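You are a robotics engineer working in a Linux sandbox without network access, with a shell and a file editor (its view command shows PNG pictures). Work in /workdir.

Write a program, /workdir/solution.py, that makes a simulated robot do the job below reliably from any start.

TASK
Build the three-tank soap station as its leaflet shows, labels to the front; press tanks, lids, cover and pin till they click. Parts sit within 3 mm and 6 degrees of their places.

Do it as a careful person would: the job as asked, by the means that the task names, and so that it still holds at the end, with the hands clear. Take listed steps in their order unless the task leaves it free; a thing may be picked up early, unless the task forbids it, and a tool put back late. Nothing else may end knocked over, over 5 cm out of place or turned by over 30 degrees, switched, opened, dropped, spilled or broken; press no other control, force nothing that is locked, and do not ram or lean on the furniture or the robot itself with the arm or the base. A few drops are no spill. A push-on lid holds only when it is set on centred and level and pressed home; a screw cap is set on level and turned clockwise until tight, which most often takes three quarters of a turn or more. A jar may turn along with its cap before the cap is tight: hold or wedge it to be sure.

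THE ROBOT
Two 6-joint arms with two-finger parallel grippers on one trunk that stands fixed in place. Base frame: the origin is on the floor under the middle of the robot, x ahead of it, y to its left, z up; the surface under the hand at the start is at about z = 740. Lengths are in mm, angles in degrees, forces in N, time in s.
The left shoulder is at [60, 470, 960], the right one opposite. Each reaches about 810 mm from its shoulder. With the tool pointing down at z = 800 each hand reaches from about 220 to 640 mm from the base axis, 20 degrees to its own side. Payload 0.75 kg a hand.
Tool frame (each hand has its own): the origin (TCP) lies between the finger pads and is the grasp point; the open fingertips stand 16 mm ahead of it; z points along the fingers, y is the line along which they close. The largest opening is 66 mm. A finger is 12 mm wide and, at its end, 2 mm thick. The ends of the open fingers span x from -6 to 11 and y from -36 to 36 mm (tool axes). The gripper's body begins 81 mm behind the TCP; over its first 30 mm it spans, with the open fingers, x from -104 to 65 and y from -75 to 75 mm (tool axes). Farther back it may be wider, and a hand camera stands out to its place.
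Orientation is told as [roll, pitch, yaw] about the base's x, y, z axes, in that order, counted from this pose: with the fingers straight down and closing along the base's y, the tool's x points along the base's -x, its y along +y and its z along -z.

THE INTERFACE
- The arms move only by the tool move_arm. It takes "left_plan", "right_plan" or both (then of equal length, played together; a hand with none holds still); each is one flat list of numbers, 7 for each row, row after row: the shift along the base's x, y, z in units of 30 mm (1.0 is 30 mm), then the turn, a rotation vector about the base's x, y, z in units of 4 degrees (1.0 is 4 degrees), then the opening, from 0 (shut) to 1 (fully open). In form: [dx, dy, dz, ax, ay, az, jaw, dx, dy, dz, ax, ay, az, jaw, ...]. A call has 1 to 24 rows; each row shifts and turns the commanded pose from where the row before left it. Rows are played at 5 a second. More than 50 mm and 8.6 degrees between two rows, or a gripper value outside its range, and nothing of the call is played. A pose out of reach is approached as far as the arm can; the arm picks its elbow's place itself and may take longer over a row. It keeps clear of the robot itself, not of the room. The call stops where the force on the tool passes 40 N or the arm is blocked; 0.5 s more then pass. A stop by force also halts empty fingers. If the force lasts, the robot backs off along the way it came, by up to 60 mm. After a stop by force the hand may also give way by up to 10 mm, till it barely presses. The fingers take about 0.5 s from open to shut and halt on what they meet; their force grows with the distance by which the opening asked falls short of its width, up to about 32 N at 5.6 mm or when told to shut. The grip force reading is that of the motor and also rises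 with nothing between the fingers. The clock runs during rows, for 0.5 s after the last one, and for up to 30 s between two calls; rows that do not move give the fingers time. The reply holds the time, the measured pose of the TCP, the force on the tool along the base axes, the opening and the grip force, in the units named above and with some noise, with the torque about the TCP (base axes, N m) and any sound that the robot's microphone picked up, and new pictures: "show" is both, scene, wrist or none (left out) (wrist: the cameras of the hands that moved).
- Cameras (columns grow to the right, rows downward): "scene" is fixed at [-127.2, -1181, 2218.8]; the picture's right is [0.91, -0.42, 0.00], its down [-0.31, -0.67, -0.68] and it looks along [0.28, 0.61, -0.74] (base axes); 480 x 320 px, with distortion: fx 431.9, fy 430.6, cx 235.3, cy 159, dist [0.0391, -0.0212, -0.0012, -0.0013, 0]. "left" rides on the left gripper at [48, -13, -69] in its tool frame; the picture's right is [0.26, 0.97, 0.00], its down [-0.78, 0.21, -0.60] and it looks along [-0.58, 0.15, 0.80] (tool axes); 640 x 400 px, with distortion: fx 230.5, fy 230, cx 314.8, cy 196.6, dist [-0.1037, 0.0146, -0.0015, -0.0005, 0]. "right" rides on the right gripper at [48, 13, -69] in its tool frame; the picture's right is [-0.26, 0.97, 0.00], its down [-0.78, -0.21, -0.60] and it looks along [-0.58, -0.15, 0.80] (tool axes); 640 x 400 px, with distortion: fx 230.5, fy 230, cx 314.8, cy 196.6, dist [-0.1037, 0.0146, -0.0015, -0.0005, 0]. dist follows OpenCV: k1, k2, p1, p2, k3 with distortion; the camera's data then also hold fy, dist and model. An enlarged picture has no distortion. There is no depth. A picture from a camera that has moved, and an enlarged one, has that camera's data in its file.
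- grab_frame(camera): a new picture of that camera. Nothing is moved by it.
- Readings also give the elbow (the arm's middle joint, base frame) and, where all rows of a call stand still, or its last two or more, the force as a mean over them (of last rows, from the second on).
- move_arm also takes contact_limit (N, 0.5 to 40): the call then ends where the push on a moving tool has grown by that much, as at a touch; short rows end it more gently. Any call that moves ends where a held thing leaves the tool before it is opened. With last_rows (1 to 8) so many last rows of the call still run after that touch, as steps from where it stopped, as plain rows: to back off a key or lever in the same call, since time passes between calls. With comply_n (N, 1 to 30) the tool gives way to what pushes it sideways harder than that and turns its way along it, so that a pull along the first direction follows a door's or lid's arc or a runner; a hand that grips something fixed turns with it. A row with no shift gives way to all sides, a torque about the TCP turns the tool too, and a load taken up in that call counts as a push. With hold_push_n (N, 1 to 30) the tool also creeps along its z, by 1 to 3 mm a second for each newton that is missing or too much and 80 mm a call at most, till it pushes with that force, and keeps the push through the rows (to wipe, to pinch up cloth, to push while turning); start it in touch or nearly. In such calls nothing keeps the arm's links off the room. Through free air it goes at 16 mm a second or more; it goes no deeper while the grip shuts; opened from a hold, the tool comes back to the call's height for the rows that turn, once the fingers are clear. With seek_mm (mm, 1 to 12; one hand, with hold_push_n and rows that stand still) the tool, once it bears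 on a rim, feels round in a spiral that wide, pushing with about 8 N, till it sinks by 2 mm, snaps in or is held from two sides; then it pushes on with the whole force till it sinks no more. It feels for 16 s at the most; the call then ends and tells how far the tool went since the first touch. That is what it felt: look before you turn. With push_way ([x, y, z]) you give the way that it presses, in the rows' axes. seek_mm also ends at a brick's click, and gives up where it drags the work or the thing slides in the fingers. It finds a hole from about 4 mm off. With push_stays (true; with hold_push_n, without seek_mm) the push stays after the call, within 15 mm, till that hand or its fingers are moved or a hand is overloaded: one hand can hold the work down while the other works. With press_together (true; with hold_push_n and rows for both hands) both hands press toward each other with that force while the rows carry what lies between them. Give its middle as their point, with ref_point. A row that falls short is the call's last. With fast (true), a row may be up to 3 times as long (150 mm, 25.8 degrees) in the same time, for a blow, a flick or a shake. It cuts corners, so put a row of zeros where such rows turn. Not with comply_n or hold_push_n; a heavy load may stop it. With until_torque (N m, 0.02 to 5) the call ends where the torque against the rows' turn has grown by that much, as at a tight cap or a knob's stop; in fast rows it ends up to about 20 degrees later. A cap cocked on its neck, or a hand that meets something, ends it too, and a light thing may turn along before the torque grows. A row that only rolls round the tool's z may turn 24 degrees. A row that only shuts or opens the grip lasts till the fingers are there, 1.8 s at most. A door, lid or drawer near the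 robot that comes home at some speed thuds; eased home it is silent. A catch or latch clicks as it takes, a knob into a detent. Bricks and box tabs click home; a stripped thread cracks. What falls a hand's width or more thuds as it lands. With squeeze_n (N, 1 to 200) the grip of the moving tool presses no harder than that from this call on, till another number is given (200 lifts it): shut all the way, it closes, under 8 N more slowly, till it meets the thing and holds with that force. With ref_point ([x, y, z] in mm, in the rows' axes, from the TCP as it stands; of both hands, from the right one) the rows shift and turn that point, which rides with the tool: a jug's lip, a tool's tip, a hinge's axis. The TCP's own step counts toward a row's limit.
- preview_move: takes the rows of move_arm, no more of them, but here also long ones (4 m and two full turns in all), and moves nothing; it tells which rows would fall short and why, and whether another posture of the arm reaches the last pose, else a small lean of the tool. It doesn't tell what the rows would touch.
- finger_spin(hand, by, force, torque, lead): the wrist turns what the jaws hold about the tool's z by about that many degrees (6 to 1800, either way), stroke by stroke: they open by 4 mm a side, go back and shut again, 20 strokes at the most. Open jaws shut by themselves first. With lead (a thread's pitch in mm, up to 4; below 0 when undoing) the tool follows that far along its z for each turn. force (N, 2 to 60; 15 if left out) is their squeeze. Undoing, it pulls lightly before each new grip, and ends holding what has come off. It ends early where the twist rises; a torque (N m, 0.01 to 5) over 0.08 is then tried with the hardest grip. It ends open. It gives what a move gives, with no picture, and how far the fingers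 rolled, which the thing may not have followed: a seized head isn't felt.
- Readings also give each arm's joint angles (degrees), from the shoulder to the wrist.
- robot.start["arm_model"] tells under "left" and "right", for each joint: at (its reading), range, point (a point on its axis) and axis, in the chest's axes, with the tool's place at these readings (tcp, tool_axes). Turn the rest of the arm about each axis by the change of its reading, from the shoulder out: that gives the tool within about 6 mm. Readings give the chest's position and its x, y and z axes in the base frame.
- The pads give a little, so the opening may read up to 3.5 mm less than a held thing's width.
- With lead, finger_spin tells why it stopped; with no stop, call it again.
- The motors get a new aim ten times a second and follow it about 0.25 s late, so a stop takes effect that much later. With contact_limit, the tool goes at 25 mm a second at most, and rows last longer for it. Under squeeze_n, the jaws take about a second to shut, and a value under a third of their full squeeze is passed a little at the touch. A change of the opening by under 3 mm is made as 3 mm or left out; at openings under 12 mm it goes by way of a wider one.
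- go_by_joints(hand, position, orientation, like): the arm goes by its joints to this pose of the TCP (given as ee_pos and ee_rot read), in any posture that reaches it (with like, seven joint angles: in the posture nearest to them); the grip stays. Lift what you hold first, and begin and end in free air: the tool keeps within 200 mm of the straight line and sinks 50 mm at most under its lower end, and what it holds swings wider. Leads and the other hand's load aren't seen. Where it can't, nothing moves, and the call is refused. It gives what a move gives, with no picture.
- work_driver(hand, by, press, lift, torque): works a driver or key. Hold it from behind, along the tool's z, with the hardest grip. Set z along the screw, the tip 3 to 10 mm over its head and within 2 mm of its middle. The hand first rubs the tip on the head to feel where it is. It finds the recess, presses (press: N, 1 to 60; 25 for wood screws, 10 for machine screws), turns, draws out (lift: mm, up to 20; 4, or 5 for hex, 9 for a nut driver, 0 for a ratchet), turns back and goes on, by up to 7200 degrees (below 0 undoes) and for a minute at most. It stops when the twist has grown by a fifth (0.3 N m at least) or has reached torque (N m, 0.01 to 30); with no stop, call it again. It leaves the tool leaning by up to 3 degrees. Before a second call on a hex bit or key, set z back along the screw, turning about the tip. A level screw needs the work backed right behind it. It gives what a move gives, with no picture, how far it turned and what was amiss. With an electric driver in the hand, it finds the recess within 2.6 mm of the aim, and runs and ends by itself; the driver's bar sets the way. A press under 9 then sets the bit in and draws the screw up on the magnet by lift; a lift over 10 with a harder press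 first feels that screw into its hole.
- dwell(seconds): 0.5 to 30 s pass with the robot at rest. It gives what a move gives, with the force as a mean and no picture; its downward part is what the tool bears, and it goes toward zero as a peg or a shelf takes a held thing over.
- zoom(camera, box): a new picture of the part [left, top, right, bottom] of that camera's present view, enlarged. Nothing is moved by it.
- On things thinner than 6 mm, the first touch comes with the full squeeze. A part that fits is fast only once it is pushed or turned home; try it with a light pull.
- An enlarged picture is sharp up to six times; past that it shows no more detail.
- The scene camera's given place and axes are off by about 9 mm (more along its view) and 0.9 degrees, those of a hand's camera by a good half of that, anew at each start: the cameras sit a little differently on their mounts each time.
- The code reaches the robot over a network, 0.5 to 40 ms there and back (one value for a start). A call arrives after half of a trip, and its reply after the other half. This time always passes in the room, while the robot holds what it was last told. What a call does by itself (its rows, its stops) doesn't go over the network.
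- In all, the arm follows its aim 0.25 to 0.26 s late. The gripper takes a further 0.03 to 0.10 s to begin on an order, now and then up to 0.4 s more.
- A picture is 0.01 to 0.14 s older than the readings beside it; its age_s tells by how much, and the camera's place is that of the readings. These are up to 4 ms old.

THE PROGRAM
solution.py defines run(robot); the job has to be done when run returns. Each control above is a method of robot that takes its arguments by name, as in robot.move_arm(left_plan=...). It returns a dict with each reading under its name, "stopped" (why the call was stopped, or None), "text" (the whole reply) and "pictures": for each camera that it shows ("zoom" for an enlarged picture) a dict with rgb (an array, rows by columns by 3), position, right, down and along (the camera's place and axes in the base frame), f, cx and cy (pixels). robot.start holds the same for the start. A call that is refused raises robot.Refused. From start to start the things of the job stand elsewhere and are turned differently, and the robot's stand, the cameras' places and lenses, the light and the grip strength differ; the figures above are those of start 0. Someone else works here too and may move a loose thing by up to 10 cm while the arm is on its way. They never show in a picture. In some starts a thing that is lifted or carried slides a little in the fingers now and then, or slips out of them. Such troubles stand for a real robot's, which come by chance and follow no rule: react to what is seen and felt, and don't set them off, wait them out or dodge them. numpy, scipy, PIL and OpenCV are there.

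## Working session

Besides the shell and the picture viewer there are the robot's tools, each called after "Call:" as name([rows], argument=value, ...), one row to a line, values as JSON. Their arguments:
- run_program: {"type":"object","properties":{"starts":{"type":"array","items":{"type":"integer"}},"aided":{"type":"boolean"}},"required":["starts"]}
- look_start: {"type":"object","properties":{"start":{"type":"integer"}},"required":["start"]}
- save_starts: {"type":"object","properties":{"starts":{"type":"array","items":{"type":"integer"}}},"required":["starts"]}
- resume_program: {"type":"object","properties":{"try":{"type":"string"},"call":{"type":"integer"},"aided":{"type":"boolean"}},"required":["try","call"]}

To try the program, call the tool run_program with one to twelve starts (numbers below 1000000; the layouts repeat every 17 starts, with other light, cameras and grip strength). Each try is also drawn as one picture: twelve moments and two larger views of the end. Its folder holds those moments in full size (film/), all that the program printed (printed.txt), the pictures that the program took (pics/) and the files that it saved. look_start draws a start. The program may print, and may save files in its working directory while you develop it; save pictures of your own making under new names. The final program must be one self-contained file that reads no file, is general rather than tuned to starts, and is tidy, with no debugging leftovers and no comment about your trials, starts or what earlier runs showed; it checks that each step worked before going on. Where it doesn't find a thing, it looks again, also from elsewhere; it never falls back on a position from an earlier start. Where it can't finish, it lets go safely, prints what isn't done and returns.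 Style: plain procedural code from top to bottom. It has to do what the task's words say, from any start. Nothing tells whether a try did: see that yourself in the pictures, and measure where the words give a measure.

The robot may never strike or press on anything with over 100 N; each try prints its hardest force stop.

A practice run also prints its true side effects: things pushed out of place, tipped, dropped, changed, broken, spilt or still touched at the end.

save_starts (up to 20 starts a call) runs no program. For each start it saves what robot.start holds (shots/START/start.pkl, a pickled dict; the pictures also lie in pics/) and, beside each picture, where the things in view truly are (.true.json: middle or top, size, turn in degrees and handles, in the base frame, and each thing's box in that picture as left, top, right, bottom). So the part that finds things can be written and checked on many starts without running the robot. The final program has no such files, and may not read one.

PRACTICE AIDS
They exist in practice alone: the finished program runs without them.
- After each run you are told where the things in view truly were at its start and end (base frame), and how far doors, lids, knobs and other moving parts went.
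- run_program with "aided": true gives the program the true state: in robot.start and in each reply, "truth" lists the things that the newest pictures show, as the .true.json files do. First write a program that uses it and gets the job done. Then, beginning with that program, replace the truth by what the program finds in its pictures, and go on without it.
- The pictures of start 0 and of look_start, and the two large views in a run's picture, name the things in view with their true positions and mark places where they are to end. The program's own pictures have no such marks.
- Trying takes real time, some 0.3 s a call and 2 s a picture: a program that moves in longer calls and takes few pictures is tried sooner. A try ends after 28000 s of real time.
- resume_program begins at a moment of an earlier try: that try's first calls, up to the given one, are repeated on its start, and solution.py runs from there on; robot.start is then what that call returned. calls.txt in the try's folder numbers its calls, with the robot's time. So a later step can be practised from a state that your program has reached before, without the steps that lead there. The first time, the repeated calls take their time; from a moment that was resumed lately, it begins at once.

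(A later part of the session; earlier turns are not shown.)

```bash
cd /workdir && cat src/30_vision.py src/40_motion.py
```

```text
# ----------------------------------------------------------------------------
# Pictures, and fitting a shape's edges to them
# ----------------------------------------------------------------------------

def camera_of(picture):
    u, _, vt = np.linalg.svd(np.array([picture["right"], picture["down"], picture["along"]]).T)
    return pose(picture["position"], u @ vt)


def make_view(picture, T=None):
    """A picture without distortion, with its camera's pose."""
    rgb, f = np.asarray(picture["rgb"]), picture["f"]
    K = np.array([[f, 0, picture["cx"]], [0, picture.get("fy", f), picture["cy"]], [0, 0, 1.0]])
    if picture.get("dist") is not None:
        maps = cv2.initUndistortRectifyMap(K, np.array(picture["dist"], float), None, K,
                                           rgb.shape[1::-1], cv2.CV_32FC1)
        rgb = cv2.remap(rgb, *maps, cv2.INTER_CUBIC, borderMode=cv2.BORDER_REPLICATE)
    return Record(rgb=rgb, K=K, T=camera_of(picture) if T is None else T, size=np.array(rgb.shape[1::-1]), cache={})


def project(view, points):
    p = (points - view.T[:3, 3]) @ view.T[:3, :3]
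    return p[..., :2] / np.maximum(p[..., 2:], 1.0) * view.K[[0, 1], [0, 1]] + view.K[:2, 2], p[..., 2]


def rays(view, pixels):
    flat = (np.asarray(pixels, float) - view.K[:2, 2]) / view.K[[0, 1], [0, 1]]
    return np.concatenate([flat, np.ones_like(flat[..., :1])], -1) @ view.T[:3, :3].T


def in_picture(view, pixels, depth, margin=4):
    return (depth > 15) & np.all((pixels > margin) & (pixels < view.size - 1 - margin), -1)


def gradients(image, blur):
    image = cv2.GaussianBlur(image.astype(np.float32), (0, 0), blur)
    return [cv2.Sobel(image, cv2.CV_32F, *d, scale=1 / 8).reshape(*image.shape[:2], -1) for d in ((1, 0), (0, 1))]


def brightness_gradients(view):
    if "light" not in view.cache:
        view.cache["light"] = gradients(100 * np.log(view.rgb + np.float32(40)), 1.0)
    return view.cache["light"]


def visible_edges(shape, T, view, others=()):
    """The shape's edge samples that the view shows: where, which way, and whether on its outline."""
    eye = apply(inv(T), view.T[:3, 3])
    sight = unit(eye - shape.points)
    front1, front2 = np.sum(shape.n1 * sight, 1) > 0, np.sum(shape.n2 * sight, 1) > 0
    rim = front1 != front2
    index = np.flatnonzero((rim | (front1 & ~shape.smooth)) & in_picture(view, *project(view, apply(T, shape.points))))
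    sight, rim, points, tangent = sight[index], rim[index], shape.points[index], shape.tangent[index]
    n1, n2, bevel = shape.n1[index], shape.n2[index], shape.bevel[index, None]
    across = np.cross(tangent, sight)
    lengthwise = np.linalg.norm(across, axis=1) < 0.15
    across = unit(across) * np.where(np.sum(across * (n1 + n2), 1) < 0, -1, 1)[:, None]
    hidden = lengthwise | ray_hits(shape, eye, points + 0.5 * sight + 0.15 * unit(n1 + n2))
    outer = rim & ~ray_hits(shape, eye, points + 0.7 * across, far=9.0)
    points = points + bevel * (np.where(rim[:, None], across, unit(n1 + n2)) - n1 - n2)
    world = apply(T, points)
    for other, other_pose in others:
        back = inv(other_pose)
        hidden |= ray_hits(other, apply(back, view.T[:3, 3]), apply(back, world + 1.5 * sight @ T[:3, :3].T))
    keep = ~hidden
    world, across = world[keep], across[keep] @ T[:3, :3].T
    pixels, depth = project(view, world)
    way = unit(project(view, world + 0.1 * tangent[keep] @ T[:3, :3].T)[0] - pixels)
    normal = np.c_[-way[:, 1], way[:, 0]]
    normal *= np.where(np.sum(normal * (project(view, world + 0.1 * across)[0] - pixels), 1) < 0, -1, 1)[:, None]
    return Record(index=index[keep], points=points[keep], pixels=pixels, depth=depth, normal=normal,
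                  outer=outer[keep], view=view)


def sample_gradient(grads, edges, reach):
    """The gradient across and along each edge, on a line of pixels across it."""
    n, offsets = edges.normal[:, None], np.arange(-reach, reach + 1)[None, :, None]
    way = np.stack([-n[..., 1], n[..., 0]], -1)
    total = 0
    for side in (-1.5, 0, 1.5):
        at = (edges.pixels[:, None] + offsets * n + side * way).astype(np.float32)
        total = total + np.array([cv2.remap(g, at, None, cv2.INTER_LINEAR).reshape(*at.shape[:2], -1) for g in grads]) / 3
    return total[0] * n[..., :1] + total[1] * n[..., 1:], total[0] * way[..., :1] + total[1] * way[..., 1:]


def edge_candidates(edges, reach, colour, count=4):
    """The best few picture edges near each sample: offsets (px) and merits (0 to 1)."""
    across, along = sample_gradient(brightness_gradients(edges.view), edges, reach)
    strength = np.linalg.norm(across, axis=-1)
    merit = np.maximum(strength - 1.5 * np.linalg.norm(along, axis=-1) - 0.4, 0)
    merit = merit / (merit + 1.5)
    if colour:
        fall = -sample_gradient(colour_gradients(edges.view, colour), edges, reach)[0][..., 0]
        fall = np.maximum(fall, 0)
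        merit = np.where(edges.outer[:, None], merit * (0.15 + fall / (fall + 0.04)), merit * 0.5)
    left, middle, right = strength[:, :-2], strength[:, 1:-1], strength[:, 2:]
    merit = np.where((middle > left) & (middle >= right), merit[:, 1:-1], 0)
    offset = np.arange(1 - reach, reach) + np.clip(0.5 * (left - right) / np.minimum(left - 2 * middle + right, -1e-6), -.5, .5)
    best = np.argsort(-merit, axis=1)[:, :count]
    return np.take_along_axis(offset, best, 1), np.take_along_axis(merit, best, 1)


def pixel_slopes(edges, world, origin):
    """How each sample moves across its edge (px) with a step of the pose."""
    view = edges.view
    p = (world - view.T[:3, 3]) @ view.T[:3, :3]
    n = edges.normal * view.K[[0, 1], [0, 1]] / p[:, 2:]
    g = np.c_[n, -np.sum(n * p[:, :2], 1) / p[:, 2]] @ view.T[:3, :3].T
    return np.c_[g, np.cross(world - origin, g) * DEG]


def match_edges(edges, world, sigma):
    """Each sample's likeliest picture edge: its offset from the sample and a robust weight."""
    moved = np.sum((project(edges.view, world)[0] - edges.pixels) * edges.normal, 1)
    miss = edges.offsets - moved[:, None]
    weight = edges.merits / (1 + (miss / sigma) ** 2) ** 2
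    best = np.argmax(weight, 1)[:, None]
    return np.take_along_axis(miss, best, 1)[:, 0], np.take_along_axis(weight, best, 1)[:, 0]


def fit_pose(shape, T, views, prior, colour=None, others=(), reaches=(12, 6, 4), anchor=None):
    """Refines a pose on the views' edges, held toward the anchor by the prior's information."""
    anchor = T if anchor is None else anchor
    result = Record(T=T, info=np.zeros((6, 6)), score=0.0, count=0)
    for reach in reaches:
        sets = [e for e in (visible_edges(shape, T, v, others) for v in views) if len(e.index) > 3]
        count = sum(len(e.index) for e in sets)
        if count < 12:
            return result
        for edges in sets:
            edges.offsets, edges.merits = edge_candidates(edges, reach + 1, colour)
        for sigma in np.array([0.6, 0.45, 0.3, 0.25]) * reach:
            H, g, total = np.zeros((6, 6)), np.zeros(6), 0.0
            for edges in sets:
                world = apply(T, edges.points)
                miss, weight = match_edges(edges, world, sigma)
                J = pixel_slopes(edges, world, T[:3, 3])
                share = weight * min(1.0, 60 / len(weight)) / max(0.5, sigma / 3) ** 2
                H, g, total = H + J.T @ (J * share[:, None]), g + J.T @ (share * miss), total + weight.sum()
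            T = stepped(T, np.linalg.solve(H + prior, g + prior @ step_between(T, anchor)))
    return Record(T=T, info=H, score=total / count, count=count)


def edge_maps(view, spread, colour=None):
    """For 16 directions, how near each pixel is to an edge (or to the colour's outline) facing that way."""
    key = ("maps", spread, colour)
    if key not in view.cache:
        gx, gy = colour_gradients(view, colour) if colour else brightness_gradients(view)
        gx, gy, maps = gx.mean(-1), gy.mean(-1), []
        disc = cv2.getStructuringElement(cv2.MORPH_ELLIPSE, (2 * spread + 1,) * 2)
        for a in np.arange(16 if colour else 8) * np.pi / 8:
            c, s = np.float32(np.cos(a)), np.float32(np.sin(a))
            across, along = cv2.blur(gx * c + gy * s, (3, 3)), cv2.blur(np.abs(gy * c - gx * s), (3, 3))
            merit = np.maximum((-30 * across - 30 * along if colour else np.abs(across) - 1.5 * along) - 0.3, 0)
            maps.append(cv2.GaussianBlur(cv2.dilate(merit / (merit + 1.5), disc), (0, 0), 0.7 * spread))
        view.cache[key] = np.array(maps if colour else maps * 2)
    return view.cache[key]


def score_steps(edges, T, steps, spread, colour=None, most=250):
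    """How well the edges would lie on the picture after each of many steps of the pose."""
    use = np.flatnonzero(edges.outer) if colour else np.arange(len(edges.index))
    if len(use) < 8:
        return np.zeros(len(steps))
    use = use[::len(use) // most + 1]
    turns = Rotation.from_rotvec(steps[:, 3:] * DEG).as_matrix()
    world = (edges.points[use] @ T[:3, :3].T) @ turns.transpose(0, 2, 1) + (T[:3, 3] + steps[:, :3])[:, None]
    pixels, depth = project(edges.view, world)
    seen = in_picture(edges.view, pixels, depth)
    x, y = np.moveaxis(np.where(seen[..., None], pixels + 0.5, 0).astype(int), -1, 0)
    direction = np.round(np.arctan2(edges.normal[use, 1], edges.normal[use, 0]) * 8 / np.pi).astype(int) % 16
    return np.where(seen, edge_maps(edges.view, spread, colour)[direction, y, x], 0.15).mean(1)


def best_steps(shape, T, view, steps, spread, colour, others, count):
    """The poses after the best few of the steps that differ in the picture."""
    scores = score_steps(visible_edges(shape, T, view, others), T, steps, spread, colour)
    corners, found = shape.corners[::len(shape.corners) // 12 + 1], []
    for i in np.argsort(-scores)[:150]:
        guess = stepped(T, steps[i])
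        pixels = project(view, apply(guess, corners))[0]
        if all(np.median(np.linalg.norm(pixels - p, axis=1)) > 1.5 * spread for _, p in found):
            found.append((guess, pixels))
            if len(found) == count:
                break
    return [guess for guess, _ in found]


def search_pose(shape, T, view, cov, colour=None, others=(), tries=3, samples=1500):
    """A few likely poses round T, by random steps that narrow on the best."""
    rng, root = np.random.default_rng(1), np.linalg.cholesky(cov).T
    poses = best_steps(shape, T, view, rng.normal(size=(samples, 6)) @ root, 6, colour, others, tries)
    for k, spread in enumerate((6, 4, 2)):
        steps = rng.normal(size=(500, 6)) @ root * rng.random((500, 1)) * 0.4 / 2 ** k
        scores = [score_steps(visible_edges(shape, guess, view, others), guess, steps, spread, colour) for guess in poses]
        poses = [stepped(guess, steps[np.argsort(-score)[:4]].mean(0)) for guess, score in zip(poses, scores)]
    return poses


def locate(shape, T, cov, views, colour=None, others=(), tries=2, samples=1500):
    """The best fit of a shape that is thought to be at T, with that covariance."""
    prior, fits = np.linalg.inv(cov), []
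    for guess in [T] + search_pose(shape, T, views[0], cov, colour, others, tries, samples):
        if len(views) > 1:
            guess = fit_pose(shape, guess, views[:1], prior, colour, others, (6, 4), T).T
        fit = fit_pose(shape, guess, views, prior, colour, others, (9, 6, 4), T)
        step = step_between(T, fit.T)
        fit.merit, fit.cov = fit.score - 0.003 * step @ prior @ step, np.linalg.inv(fit.info + prior)
        fits.append(fit)
    return max(fits, key=lambda fit: fit.merit)


# ----------------------------------------------------------------------------
# Moving an arm. The joints lag their aim by sag and friction, which are learnt
# on the way; the aim is kept by counting the rows
# ----------------------------------------------------------------------------

FULL_WIDTH = 66.0
FRICTION = np.array([0.22, 0.85, 0.55, 0.3, 0.3, 0.3])        # degrees
STIFFNESS = np.array([3.5, 3.1, 6.5, 0.9, 2.0, 0.3])          # N m per degree


class Trouble(Exception):
    """A step did not go as planned."""


def make_arm(start, hand):
    shoulder = np.array(start["arm_model"][hand]["point"][1]) + [0, 0, round(start["chest position"][2])]
    joints = read_joints(start, hand, shoulder)
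    side = 1 if hand == "left" else -1
    return Record(hand=hand, side=side, shoulder=shoulder, joints=joints, parked=np.array([12.0 * side, -25, 105, 0, 85, 0]),
                  aim=forward(joints)[0], lag=np.c_[np.zeros(6), FRICTION], lean=np.zeros(6),
                  lag_cov=np.array([np.diag([0.3, 0.1 * f]) for f in FRICTION]),
                  lens=start["pictures"][hand], camera=inv(read_pose(start, hand)) @ camera_of(start["pictures"][hand]),
                  error=np.zeros(18), opening=FULL_WIDTH, width=FULL_WIDTH, held=None)


def take_readings(cell, reply):
    cell.reply = reply
    for arm in cell.arms:
        arm.joints = read_joints(reply, arm.hand, arm.shoulder)
        arm.width = reply[arm.hand + "_width"]


def base_pose(arm):
    return stepped(pose(arm.shoulder), arm.error[6:12])


def tool_pose(arm, joints=None):
    """Where the tool truly is at these readings, by the errors learnt so far."""
    return base_pose(arm) @ forward((arm.joints if joints is None else joints) + arm.error[:6])[0]


def joints_for(arm, T):
    return backward(inv(base_pose(arm)) @ T) - arm.error[:6]


def learn_lag(arm, travel):
    """One Kalman step for each joint that was last driven one way."""
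    seen = backward(arm.aim) - arm.joints
    arm.lag_cov[:, 0, 0] += 0.003 + 0.002 * travel
    arm.lag_cov[:, 1, 1] += 0.0001 + 0.00005 * travel
    for j in np.flatnonzero(arm.lean):
        h, P = np.array([1, arm.lean[j]]), arm.lag_cov[j]
        gain = P @ h / (h @ P @ h + 0.1 ** 2)
        arm.lag[j] += gain * np.clip(seen[j] - h @ arm.lag[j], -1.5, 1.5)
        arm.lag_cov[j] = P - np.outer(gain, h @ P)
    arm.lag[:, 1] = np.clip(arm.lag[:, 1], 0.3 * FRICTION, 2.5 * FRICTION)


def send_aims(cell, arm, aims, **options):
    """Plays tool poses as rows. Returns why the robot stopped, if it did."""
    poses = [arm.aim]
    for aim in aims:
        step = step_between(poses[-1], aim)
        count = int(max(np.linalg.norm(step[:3]) / 48, np.linalg.norm(step[3:]) / 8.3)) + 1
        poses += list(stepped(poses[-1], np.outer(np.arange(1, count + 1) / count, step)))
    poses = np.array(poses)
    rows = np.c_[step_between(poses[:-1], poses[1:]) / [30, 30, 30, 4, 4, 4], np.full(len(poses) - 1, arm.opening / FULL_WIDTH)]
    for first in range(0, len(rows), 24):
        reply = cell.robot.move_arm(**{arm.hand + "_plan": rows[first:first + 24].ravel().tolist()}, **options)
        take_readings(cell, reply)
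        if reply["stopped"]:
            arm.aim = forward(arm.joints)[0]
            arm.lag_cov[:, 0, 0] += 0.3
            return reply["stopped"]
    arm.aim = poses[-1]
    return None


def drive(cell, arm, path, torque=None, **options):
    """Moves through joint angles, one a row. A torque is added when the tool is to press."""
    start, reached, aims = arm.joints, arm.joints, []
    for joints in path:
        arm.lean = np.sign(joints - reached) * (np.abs(joints - reached) > 0.04)
        reached = np.where(arm.lean, joints, reached)
        aims.append(joints + arm.lag[:, 0] + arm.lag[:, 1] * arm.lean + (0 if torque is None else torque / STIFFNESS))
    stopped = send_aims(cell, arm, forward(np.array(aims))[0], **options)
    if stopped:
        raise Trouble(f"the {arm.hand} arm stopped: {stopped}")
    if torque is None:
        learn_lag(arm, np.abs(arm.joints - start).max())


def joint_path(start, end, speed=1.0):
    """Rows from one posture to another, slowing toward the end."""
    poses = forward(np.linspace(start, end, 9))[0]
    distance, angle = gap(poses[:-1], poses[1:])
    count = int(max(distance.max() / 36, angle.max() / 7) * 8 / speed) + 1
    shares = np.r_[np.arange(1, count), count - 0.4, count - 0.1, count] / count
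    return start + np.outer(shares, end - start)


def line_path(arm, end, step=8.0):
    start = tool_pose(arm)
    distance, angle = gap(start, end)
    count = int(max(distance / step, angle * 4 / step)) + 1
    return joints_for(arm, stepped(start, np.outer(np.arange(1, count + 1) / count, step_between(start, end))))
```

```bash
cd /workdir && cat src/45_calib.py src/50_route.py dev/build.py dev/dbg.py dev/t_collect.py dev/lib.py
```

```text
# ----------------------------------------------------------------------------
# Learning the robot's errors while it works: one Kalman filter over each arm's
# joint offsets, base and camera mount, and the places of stand and board
# ----------------------------------------------------------------------------

ARM_DOUBT = (0.7, 0.7, 1, 2.5, 2.5, 2.5, 4, 4, 5, 0.4, 0.4, 0.4, 4, 4, 4, 0.35, 0.35, 0.35)
ARM_DRIFT = (0.01, 0.02, 0.02, 0.03, 0.03, 0.03, 0.1, 0.1, 0.1, 0, 0, 0, 0, 0, 0, 0, 0, 0)
UNMODELLED = covariance(0.3, 0.3, 0.3, 0.06, 0.06, 0.06)
ARM_SLOTS = {"left": slice(0, 18), "right": slice(18, 36)}
MARK_SLOTS = {"stand": slice(36, 39), "board": slice(39, 42)}
ON_PLANE = np.eye(6)[:, [0, 1, 5]]


def camera_pose(arm, joints, error=None):
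    error = arm.error if error is None else error
    return (stepped(pose(arm.shoulder), error[..., 6:12]) @ forward(joints + error[..., :6])[0]
            @ stepped(arm.camera, error[..., 12:]))


def arm_view(arm, picture):
    arm.joints = joints_near(arm.joints, shifted(camera_of(picture) @ inv(arm.camera), -arm.shoulder))
    view = make_view(picture, camera_pose(arm, arm.joints))
    view.arm, view.joints = arm, arm.joints
    return view


def refresh(views):
    for view in views:
        view.T = camera_pose(view.arm, view.joints)


def photograph(cell, arm):
    return arm_view(arm, cell.robot.grab_frame(camera=arm.hand)["pictures"][arm.hand])


def close_up(cell, arm, points, narrowest=110):
    """An enlarged view round some points, or none where they are not in the picture."""
    lens, local = arm.lens, apply(inv(camera_pose(arm, arm.joints)), points)
    flat = np.clip(local[:, :2] / np.maximum(local[:, 2:], 10), -1.6, 1.6)
    r2 = np.sum(flat ** 2, 1, keepdims=True)
    pixels = flat * (1 + lens["dist"][0] * r2 + lens["dist"][1] * r2 ** 2) * lens["f"] + [lens["cx"], lens["cy"]]
    size = np.array(np.shape(lens["rgb"])[1::-1])
    low, high = np.clip(pixels.min(0), 0, size), np.clip(pixels.max(0), 0, size)
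    if np.any(high - low < 3):
        return []
    extent = size * np.clip(np.max((high - low + 24) / size), narrowest / size[0], 0.8)
    corner = np.clip((low + high - extent) / 2, 0, size - extent)
    reply = cell.robot.zoom(camera=arm.hand, box=np.r_[corner, corner + extent].astype(int).tolist())
    return [arm_view(arm, reply["pictures"]["zoom"])]


def sensitivity(view, T, on_tool=False):
    """How a thing at T would seem to shift with each of the filter's values."""
    arm, H = view.arm, np.zeros((6, 42))
    errors = arm.error + 0.01 * np.eye(18)
    H[:, ARM_SLOTS[arm.hand]] = step_between(T, view.T @ inv(camera_pose(arm, view.joints, errors)) @ T).T / 0.01
    if on_tool:
        H[:, ARM_SLOTS[arm.hand]][:, :12] = 0
    return H


def learn(cell, H, cov, T, fit):
    gain = cell.cov @ H.T @ np.linalg.inv(cov)
    change = gain @ step_between(T, fit.T)
    cell.cov = cell.cov - gain @ (cov - fit.cov) @ gain.T
    cell.cov = (cell.cov + cell.cov.T) / 2
    for arm in cell.arms:
        arm.error = arm.error + change[ARM_SLOTS[arm.hand]]
    for name, slot in MARK_SLOTS.items():
        cell.marks[name].T = stepped(cell.marks[name].T, ON_PLANE @ change[slot])


def doubt_mark(cell, name, shift, angle):
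    slot = MARK_SLOTS[name]
    cell.cov[slot, slot] += covariance(shift, shift, angle)


def sight_fingers(cell, views):
    """Learns from the open fingers how the camera sits on the hand."""
    refresh(views)
    arm = views[0].arm
    T = tool_pose(arm, views[0].joints)
    H = sensitivity(views[0], T, on_tool=True)
    cov = H @ cell.cov @ H.T + covariance(0.15, 0.15, 0.15, 0.15, 0.15, 0.15)
    fit = locate(fingers_shape(arm.width), T, cov, views, tries=4)
    if fit.score > 0.35:
        learn(cell, H, cov, T, fit)
    return fit.score > 0.35


def sight_mark(cell, name, views, others, least=0.35):
    """Learns from the stand or the board where the camera truly is. Tells whether it was seen."""
    refresh(views)
    mark, slot = cell.marks[name], ARM_SLOTS[views[0].arm.hand]
    cell.cov[slot, slot] += covariance(*ARM_DRIFT)
    H = sensitivity(views[0], mark.T)
    H[:, MARK_SLOTS[name]] = ON_PLANE
    cov = H @ cell.cov @ H.T + UNMODELLED
    lost = np.trace(cov[:3, :3]) > 5 ** 2
    fit = locate(mark.shape, mark.T, cov, views, others=others, tries=4 if lost else 1, samples=5000 if lost else 500)
    note(name, views[0].arm.hand, round(fit.score, 2), fit.count, step_between(mark.T, fit.T), np.sqrt(np.diag(cov)))
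    seen = fit.score > least and fit.count > 60
    if seen:
        learn(cell, H, cov, mark.T, fit)
        refresh(views)
    return seen


# ----------------------------------------------------------------------------
# Keeping clear of things: the hand's outline, routes and places to look from
# ----------------------------------------------------------------------------

TABLE_Z, BOARD_Z = 740.0, 750.0
ROOM = make_shape([box(0, 1500, -1200, 1200, 600, TABLE_Z), box(-400, 205, -700, 700, 600, 836),
                   box(-60, 165, 370, 570, 600, 1010), box(-60, 165, -570, -370, 600, 1010),
                   box(-400, -80, -200, 200, 600, 1800)], 500)
BEHIND_BOARD = make_shape([solid([(x, y, z) for x, z in ((170, -10), (270, 290), (600, 290), (600, -10))
                                  for y in (60, 560)]), box(165, 400, -650, -350, -10, 35)], 500)
HAND_BODY = surface_points([box(-38, 38, -76, 76, -100, -81), box(-36, 26, -24, 24, -138, -100),
                            box(-106, -58, -24, 24, -128, -90), box(-58, -36, -20, 20, -135, -112),
                            lathe(0, 0, (36, -138), (38, -225))], 12)
FINGER_POINTS = np.vstack([(p := surface_points(FINGERS[1].solids, 2.5))[p[:, 2] > -8],
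                           (p := surface_points(FINGERS[1].solids, 7))[p[:, 2] <= -8]])


def hand_points(arm, opening):
    """The hand's outline in the tool's frame, and the slack that each point needs."""
    finger = FINGER_POINTS + [0, opening / 2, 0]
    points = np.vstack([finger, finger * [1, -1, 1], HAND_BODY, [[48, -13 * arm.side, -69]]])
    slack = np.r_[np.tile(0.04 * np.maximum(-finger[:, 2], 0), 2), np.full(len(HAND_BODY), 5), 19]
    return points, slack


def arm_clearance(arm, joints, obstacles, opening, load=None, enough=15.0):
    """How far the hand, the forearm and the points of a load stay from the obstacles in each posture."""
    T, places, _ = forward(joints + arm.error[:6])
    points, slack = hand_points(arm, opening)
    if load is not None:
        points, slack = np.vstack([points, load]), np.r_[slack, np.zeros(len(load))]
    forearm = places[:, 2, None] + np.linspace(0.3, 1, 8)[:, None] * (places[:, 3] - places[:, 2])[:, None]
    world = np.concatenate([apply(base_pose(arm) @ T, points), apply(base_pose(arm), forearm)], 1)
    return clearance(world, np.r_[slack, np.full(8, 42)], obstacles, enough)


def things_in_sight(cell, *but):
    """Shapes and poses of all that is known to stand about, other than what is named or held."""
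    things = [*cell.marks.values(), *cell.parts]
    left_out = [id(thing) for thing in (*but, *(arm.held for arm in cell.arms))]
    return [(thing.shape, thing.T) for thing in things if thing.T is not None and id(thing) not in left_out]


def obstacles_of(cell, *but):
    return [(ROOM, np.eye(4)), (BEHIND_BOARD, cell.marks["board"].T)] + things_in_sight(cell, *but)


def load_points(arm):
    return None if arm.held is None else apply(arm.in_hand, arm.held.kind.points)


def raised(joints, degrees):
    return np.clip(joints + [0, -degrees, 0.4 * degrees, 0, 0, 0], JOINT_LOW, JOINT_HIGH)


def find_route(cell, arm, goal):
    """Postures to pass on a free way to the goal: straight, over the top, or by random detours."""
    obstacles, load, start = obstacles_of(cell), load_points(arm), arm.joints
    width = max(arm.opening, arm.width)
    ends = arm_clearance(arm, np.array([start, goal]), obstacles, width, load, 25.0)

    def free(a, b, near_a, near_b):
        count = int(np.abs(b - a) @ [9, 9, 7, 4, 4, 2] / 14) + 3
        path = np.linspace(a, b, count)
        way = np.linspace(0, 14.0 * count, count)
        need = np.minimum(20, np.minimum(near_a - 1.5 + 0.05 * way, near_b - 1.5 + 0.05 * way[::-1]))
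        return all(np.all(arm_clearance(arm, path[k::4], obstacles, width, load, 25.0) >= need[k::4])
                   for k in range(min(4, count)))

    def tucked(joints):
        return np.r_[joints[0], arm.parked[1:3], joints[3:]]

    rng, routes = np.random.default_rng(2), [[]]
    for degrees in (8, 16, 28):
        routes += [[raised(goal, degrees)], [raised(start, degrees)], [raised(start, degrees), raised(goal, degrees)]]
    routes += [[raised(start, d), tucked(start), tucked(goal), raised(goal, d)] for d in (20, 8, 0)]
    for _ in range(60):
        first, last = (np.clip(raised(q, 12) + rng.normal(size=6) * 10, JOINT_LOW, JOINT_HIGH) for q in (start, goal))
        routes.append([first, tucked(first), tucked(last), last])
    for route in routes:
        stops, room = [start, *route, goal], [ends[0], *[25] * len(route), ends[1]]
        if all(free(stops[k], stops[k + 1], room[k], room[k + 1]) for k in range(len(stops) - 1)):
            return stops
    raise Trouble(f"no free way for the {arm.hand} arm")


def travel(cell, arm, goal):
    """Takes an arm to a posture through free air, with the other arm parked."""
    other = cell.arms[arm is cell.arms[0]]
    if goal is not arm.parked and np.abs(other.joints - other.parked).max() > 10:
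        travel(cell, other, other.parked)
    stops = find_route(cell, arm, goal)
    drive(cell, arm, np.vstack([joint_path(a, b) for a, b in zip(stops, stops[1:])]))


def sphere_directions(count):
    z, angle = 1 - (2 * np.arange(count) + 1) / count, np.arange(count) * np.pi * (3 - 5 ** 0.5)
    return np.c_[np.sqrt(1 - z * z) * np.cos(angle), np.sqrt(1 - z * z) * np.sin(angle), z]


def frames_along(z):
    """Rotations whose third axes are these directions."""
    x = unit(np.cross([0.01, 1, 0.02], z))
    return np.stack([x, np.cross(z, x), z], -1)


def viewpoint(cell, arm, target, toward, distance, but=(), twist=None):
    """A free posture from which the camera sees the target, as nearly from that side as may be."""
    sides = sphere_directions(300)
    sides = sides[(sides @ unit(np.array(toward, float)) > 0.6) & (sides[:, 2] > 0.1)]
    blockers = [thing for thing in things_in_sight(cell, *but) if thing[0] is not BOARD]
    for shape, T in blockers:
        sides = sides[~ray_hits(shape, apply(inv(T), target), apply(inv(T), target + distance * sides))]
    sides = np.repeat(sides, 12, axis=0)
    R = frames_along(-sides) @ turn(EZ, 30.0 * np.arange(len(sides))) @ turn(EX, -22)
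    joints = joints_for(arm, pose(target + distance * sides, R) @ inv(stepped(arm.camera, arm.error[12:])))
    cost = 150 * np.arccos(np.clip(sides @ unit(np.array(toward, float)), -1, 1))
    cost += 0.12 * np.abs(joints - arm.joints)[:, 3:].sum(1) if twist is None else np.abs(joints[:, 5] - twist) / 3
    order = [i for i in np.argsort(cost) if joint_room(joints[i]) > 3]
    for first in range(0, len(order), 20):
        batch = joints[order[first:first + 20]]
        free = arm_clearance(arm, batch, obstacles_of(cell), arm.opening, load_points(arm), 25.0) > 22
        if free.any():
            return batch[free][0]
    return None


def blockers_for(cell, arm, *but):
    """What may hide a thing from this hand's camera."""
    T = tool_pose(arm)
    held = [] if arm.held is None or any(arm.held is b for b in but) else [(arm.held.shape, T @ arm.in_hand)]
    return finger_blockers(T, arm.width) + held + things_in_sight(cell, *but)


def sight_marks(cell, arm, views):
    return [sight_mark(cell, name, views, blockers_for(cell, arm, mark)) for name, mark in cell.marks.items()]


def wake(robot):
    """Sets up the state, parks both arms and learns how the cameras sit."""
    marks = {"stand": Record(shape=STAND, T=pose((495, -60, BOARD_Z))), "board": Record(shape=BOARD, T=pose((495, -60, BOARD_Z)))}
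    cell = Record(robot=robot, arms=[make_arm(robot.start, hand) for hand in ("left", "right")], marks=marks, parts=[],
                  cov=covariance(*ARM_DOUBT, *ARM_DOUBT, 5, 5, 1, 5, 5, 1))
    for arm in cell.arms:
        sight_fingers(cell, [arm_view(arm, robot.start["pictures"][arm.hand])])
        joints = arm.parked
        arm.aim = forward(joints)[0]
        rot = Rotation.from_matrix(arm.aim[:3, :3] @ np.diag([-1.0, 1, -1])).as_euler("xyz", degrees=True)
        take_readings(cell, robot.go_by_joints(hand=arm.hand, position=(arm.aim[:3, 3] + arm.shoulder).tolist(), orientation=rot.tolist(),
                                               like=np.insert(joints * MIRROR[arm.hand], 2, 0).tolist()))
    return cell
import glob,sys
src=''.join(open(f).read() for f in sorted(glob.glob('/workdir/src/*.py')))
if len(sys.argv)>1: src+='\n\nimport pickle\nnp.set_printoptions(precision=2,suppress=True,linewidth=170)\n'+'\n'.join(open(f).read() for f in sys.argv[1:])
open('/workdir/solution.py','w').write(src); compile(src,'s','exec'); print(len(src.splitlines()),'lines')
def note(*a): print(*a)
def pack(views): return [Record(jpg=cv2.imencode('.png',v.rgb)[1],K=v.K,hand=v.arm.hand,joints=v.joints,size=v.size) for v in views]
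def truth(cell,name): return [t for t in cell.robot.start['truth'] if t['name']==name]
def run(robot):
    cell=wake(robot); L,R=cell.arms; S=np.array(truth(cell,'tank stand')[0]['centre'])-[0,0,100]
    for m in cell.marks.values(): m.T=pose(S)
    seen={}
    def add(r):
        for t in r.get('truth',[]):
            if 'size' in t and t['name'] not in('tank stand','dispenser board') and t['centre'][0]<700 and t['name'].split()[-1] in('plate','pan','lid','tank','pin','unit','cover') and (t['name'],tuple(np.round(np.array(t['centre'])/40))) not in seen and not any(p.t['name']==t['name'] and np.linalg.norm(np.array(p.t['centre'])-t['centre'])<10 for p in cell.parts):
                a,b,c=np.array(t['size'])/2; z0,z1=t['foot_top_z']
                if t['tilt']>45: a=b=max(a,b,c)
                cell.parts.append(Record(t=t,shape=make_shape([box(-a,a,-b,b,z0-t['centre'][2],z1-t['centre'][2])],50),T=pose(t['centre'],turn(EZ,t['yaw']))))
    add(robot.start); data=[]
    for arm in (L,R):
        for tw,dy,to in((0,60,(-.5,.5*arm.side,1)),(-70,150,(-.6,0,1)),(70,250,(-.2,0,1)),(130,100,(-1,.5*arm.side,.8))):
            q=viewpoint(cell,arm,S+[-20,dy*arm.side,40],to,340,but=[cell.marks['stand']],twist=tw); travel(cell,arm,q)
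            vs=[photograph(cell,arm)]; add(robot.grab_frame(camera=arm.hand)); vs+=close_up(cell,arm,apply(cell.marks['stand'].T,STAND.corners)); sight_marks(cell,arm,vs)
            sight_fingers(cell,close_up(cell,arm,apply(tool_pose(arm),[[0,-45,16],[0,45,16],[0,0,-15]])))
            data.append(('survey',None,pack(vs)))
        done=set()
        for p in cell.parts:
            t=p.t; key=(t['name'].split()[-1],t['tilt']>45,t['foot_top_z'][0]>751)
            if (t['centre'][1]>S[1])!=(arm is L) or key in done: continue
            done.add(key); c=np.array(t['centre'],float); big=max(t['size'])>150
            for to in((0,0,1),(-1,0,.25),(-.3,1,.25),(-.3,-1,.25),(1,arm.side,.5)):
                q=viewpoint(cell,arm,c,to,230 if big else 190,but=[p])
                if q is None: print('none',t['name'],to); continue
                try: travel(cell,arm,q)
                except Trouble as e: print(e); continue
                vs=[photograph(cell,arm)]; vs+=close_up(cell,arm,apply(p.T,p.shape.corners),narrowest=90); sight_mark(cell,'stand',vs[:1],blockers_for(cell,arm,cell.marks['stand']))
                data.append((t['name'],t,pack(vs)))
    for a in cell.arms: print(a.error,a.lag.T)
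    pickle.dump((cell.arms,{k:m.T for k,m in cell.marks.items()},S,[p.t for p in cell.parts],data),open('data.pkl','wb'))
import glob,pickle,sys,os,json,time
for _f in sorted(glob.glob('/workdir/src/*.py')): exec(compile(open(_f).read(),_f,'exec'),globals())
sys.path.insert(0,'/workdir/dev')
from mont import mont
np.set_printoptions(precision=2,suppress=True,linewidth=170)
def load(f): return pickle.load(open(f,'rb'))
def draw(view,items,scale=1,others=(),gamma=1):
    im=cv2.resize(view.rgb[:,:,::-1],None,fx=scale,fy=scale,interpolation=cv2.INTER_CUBIC).copy()
    if gamma!=1: im=(255*(im/255.)**gamma).astype(np.uint8)
    for shape,T in items:
        e=visible_edges(shape,T,view,others)
        for p,o in zip(e.pixels,e.outer):
            cv2.circle(im,tuple(np.round(((p+.5)*scale-.5)*16).astype(int)),16,(255,0,255) if o else (255,255,0),-1,cv2.LINE_AA,4)
    return im
def fit_model(fn,P,free,obs,spacing=2,reaches=(12,8,5,4,3),colour=None,prior=None,verbose=True):
    """obs: list of dict(T=pose, views=[...], others=[], prior=6x6, colour); refines P[free] and the poses."""
    P=dict(P); P0=dict(P)
    for o in obs: o.setdefault('T0',o['T'])
    for reach in reaches:
        shape=make_shape(fn(Record(**P)),spacing)
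        D=[]
        for k in free:
            Q=dict(P); Q[k]+=.01
            c=(np.vstack([p.points for p in fn(Record(**Q))])-shape.corners)/.01
            s=shape.source; D.append(c[s[:,0].astype(int)]*(1-s[:,2:])+c[s[:,1].astype(int)]*s[:,2:])
        D=np.array(D).reshape(len(free),len(shape.points),3); dp=np.zeros(len(free)); n=len(free)
        sets=[]
        for i,o in enumerate(obs):
            for v in o['views']:
                off=getattr(v,'off',np.eye(4))
                e=visible_edges(shape,o['T']@off,v,o.get('others',()))
                if len(e.index)>3:
                    e.offsets,e.merits=edge_candidates(e,reach+1,o.get('colour',colour)); sets.append((i,e,off))
        for sigma in np.array([.6,.45,.3,.25,.25])*reach:
            N=n+6*len(obs); H=np.zeros((N,N)); g=np.zeros(N); tot=np.zeros((len(obs),2))
            for i,e,off in sets:
                T=obs[i]['T']; w=apply(T@off,e.points+np.einsum('k,kni->ni',dp,D[:,e.index]))
                miss,wt=match_edges(e,w,sigma); Jp=pixel_slopes(e,w,T[:3,3])
                J=np.c_[np.einsum('kni,ni->nk',D[:,e.index],Jp[:,:3]@(T@off)[:3,:3]),Jp]; ix=np.r_[np.arange(n),n+6*i+np.arange(6)]
                H[np.ix_(ix,ix)]+=J.T@(J*wt[:,None]); g[ix]+=J.T@(wt*miss); tot[i]+=wt.sum(),len(wt)
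            for i,o in enumerate(obs):
                pr=o.get('prior',information(10,10,10,5,5,5)); ix=n+6*i+np.arange(6)
                H[np.ix_(ix,ix)]+=pr; g[ix]+=pr@step_between(o['T'],o['T0'])
            H[np.arange(n),np.arange(n)]+=.5; g[:n]+=.5*(np.array([P0[k]-P[k] for k in free])-dp)
            x=np.linalg.solve(H,g); dp+=x[:n]
            for i,o in enumerate(obs): o['T']=stepped(o['T'],x[n+6*i:][:6])
        for k,d in zip(free,dp): P[k]+=d
    sd=np.sqrt(np.diag(np.linalg.inv(H)))
    if verbose: print(', '.join('%s=%.2f%s'%(k,P[k],'?' if s>.3 else '') for k,s in zip(free,sd))); print('scores',tot[:,0]/np.maximum(tot[:,1],1))
    return P,make_shape(fn(Record(**P)),spacing)
def note(*a): print(*a)
def unpack(run):
    arms,marks,S,truths,data=load(run+'/data.pkl'); A={a.hand:a for a in arms}; out=[]
    for name,t,vs in data:
        out.append((name,t,[Record(rgb=cv2.imdecode(v.jpg,1),K=v.K,size=v.size,arm=A[v.hand],joints=v.joints,T=camera_pose(A[v.hand],v.joints),cache={}) for v in vs]))
    return marks,S,truths,out
```

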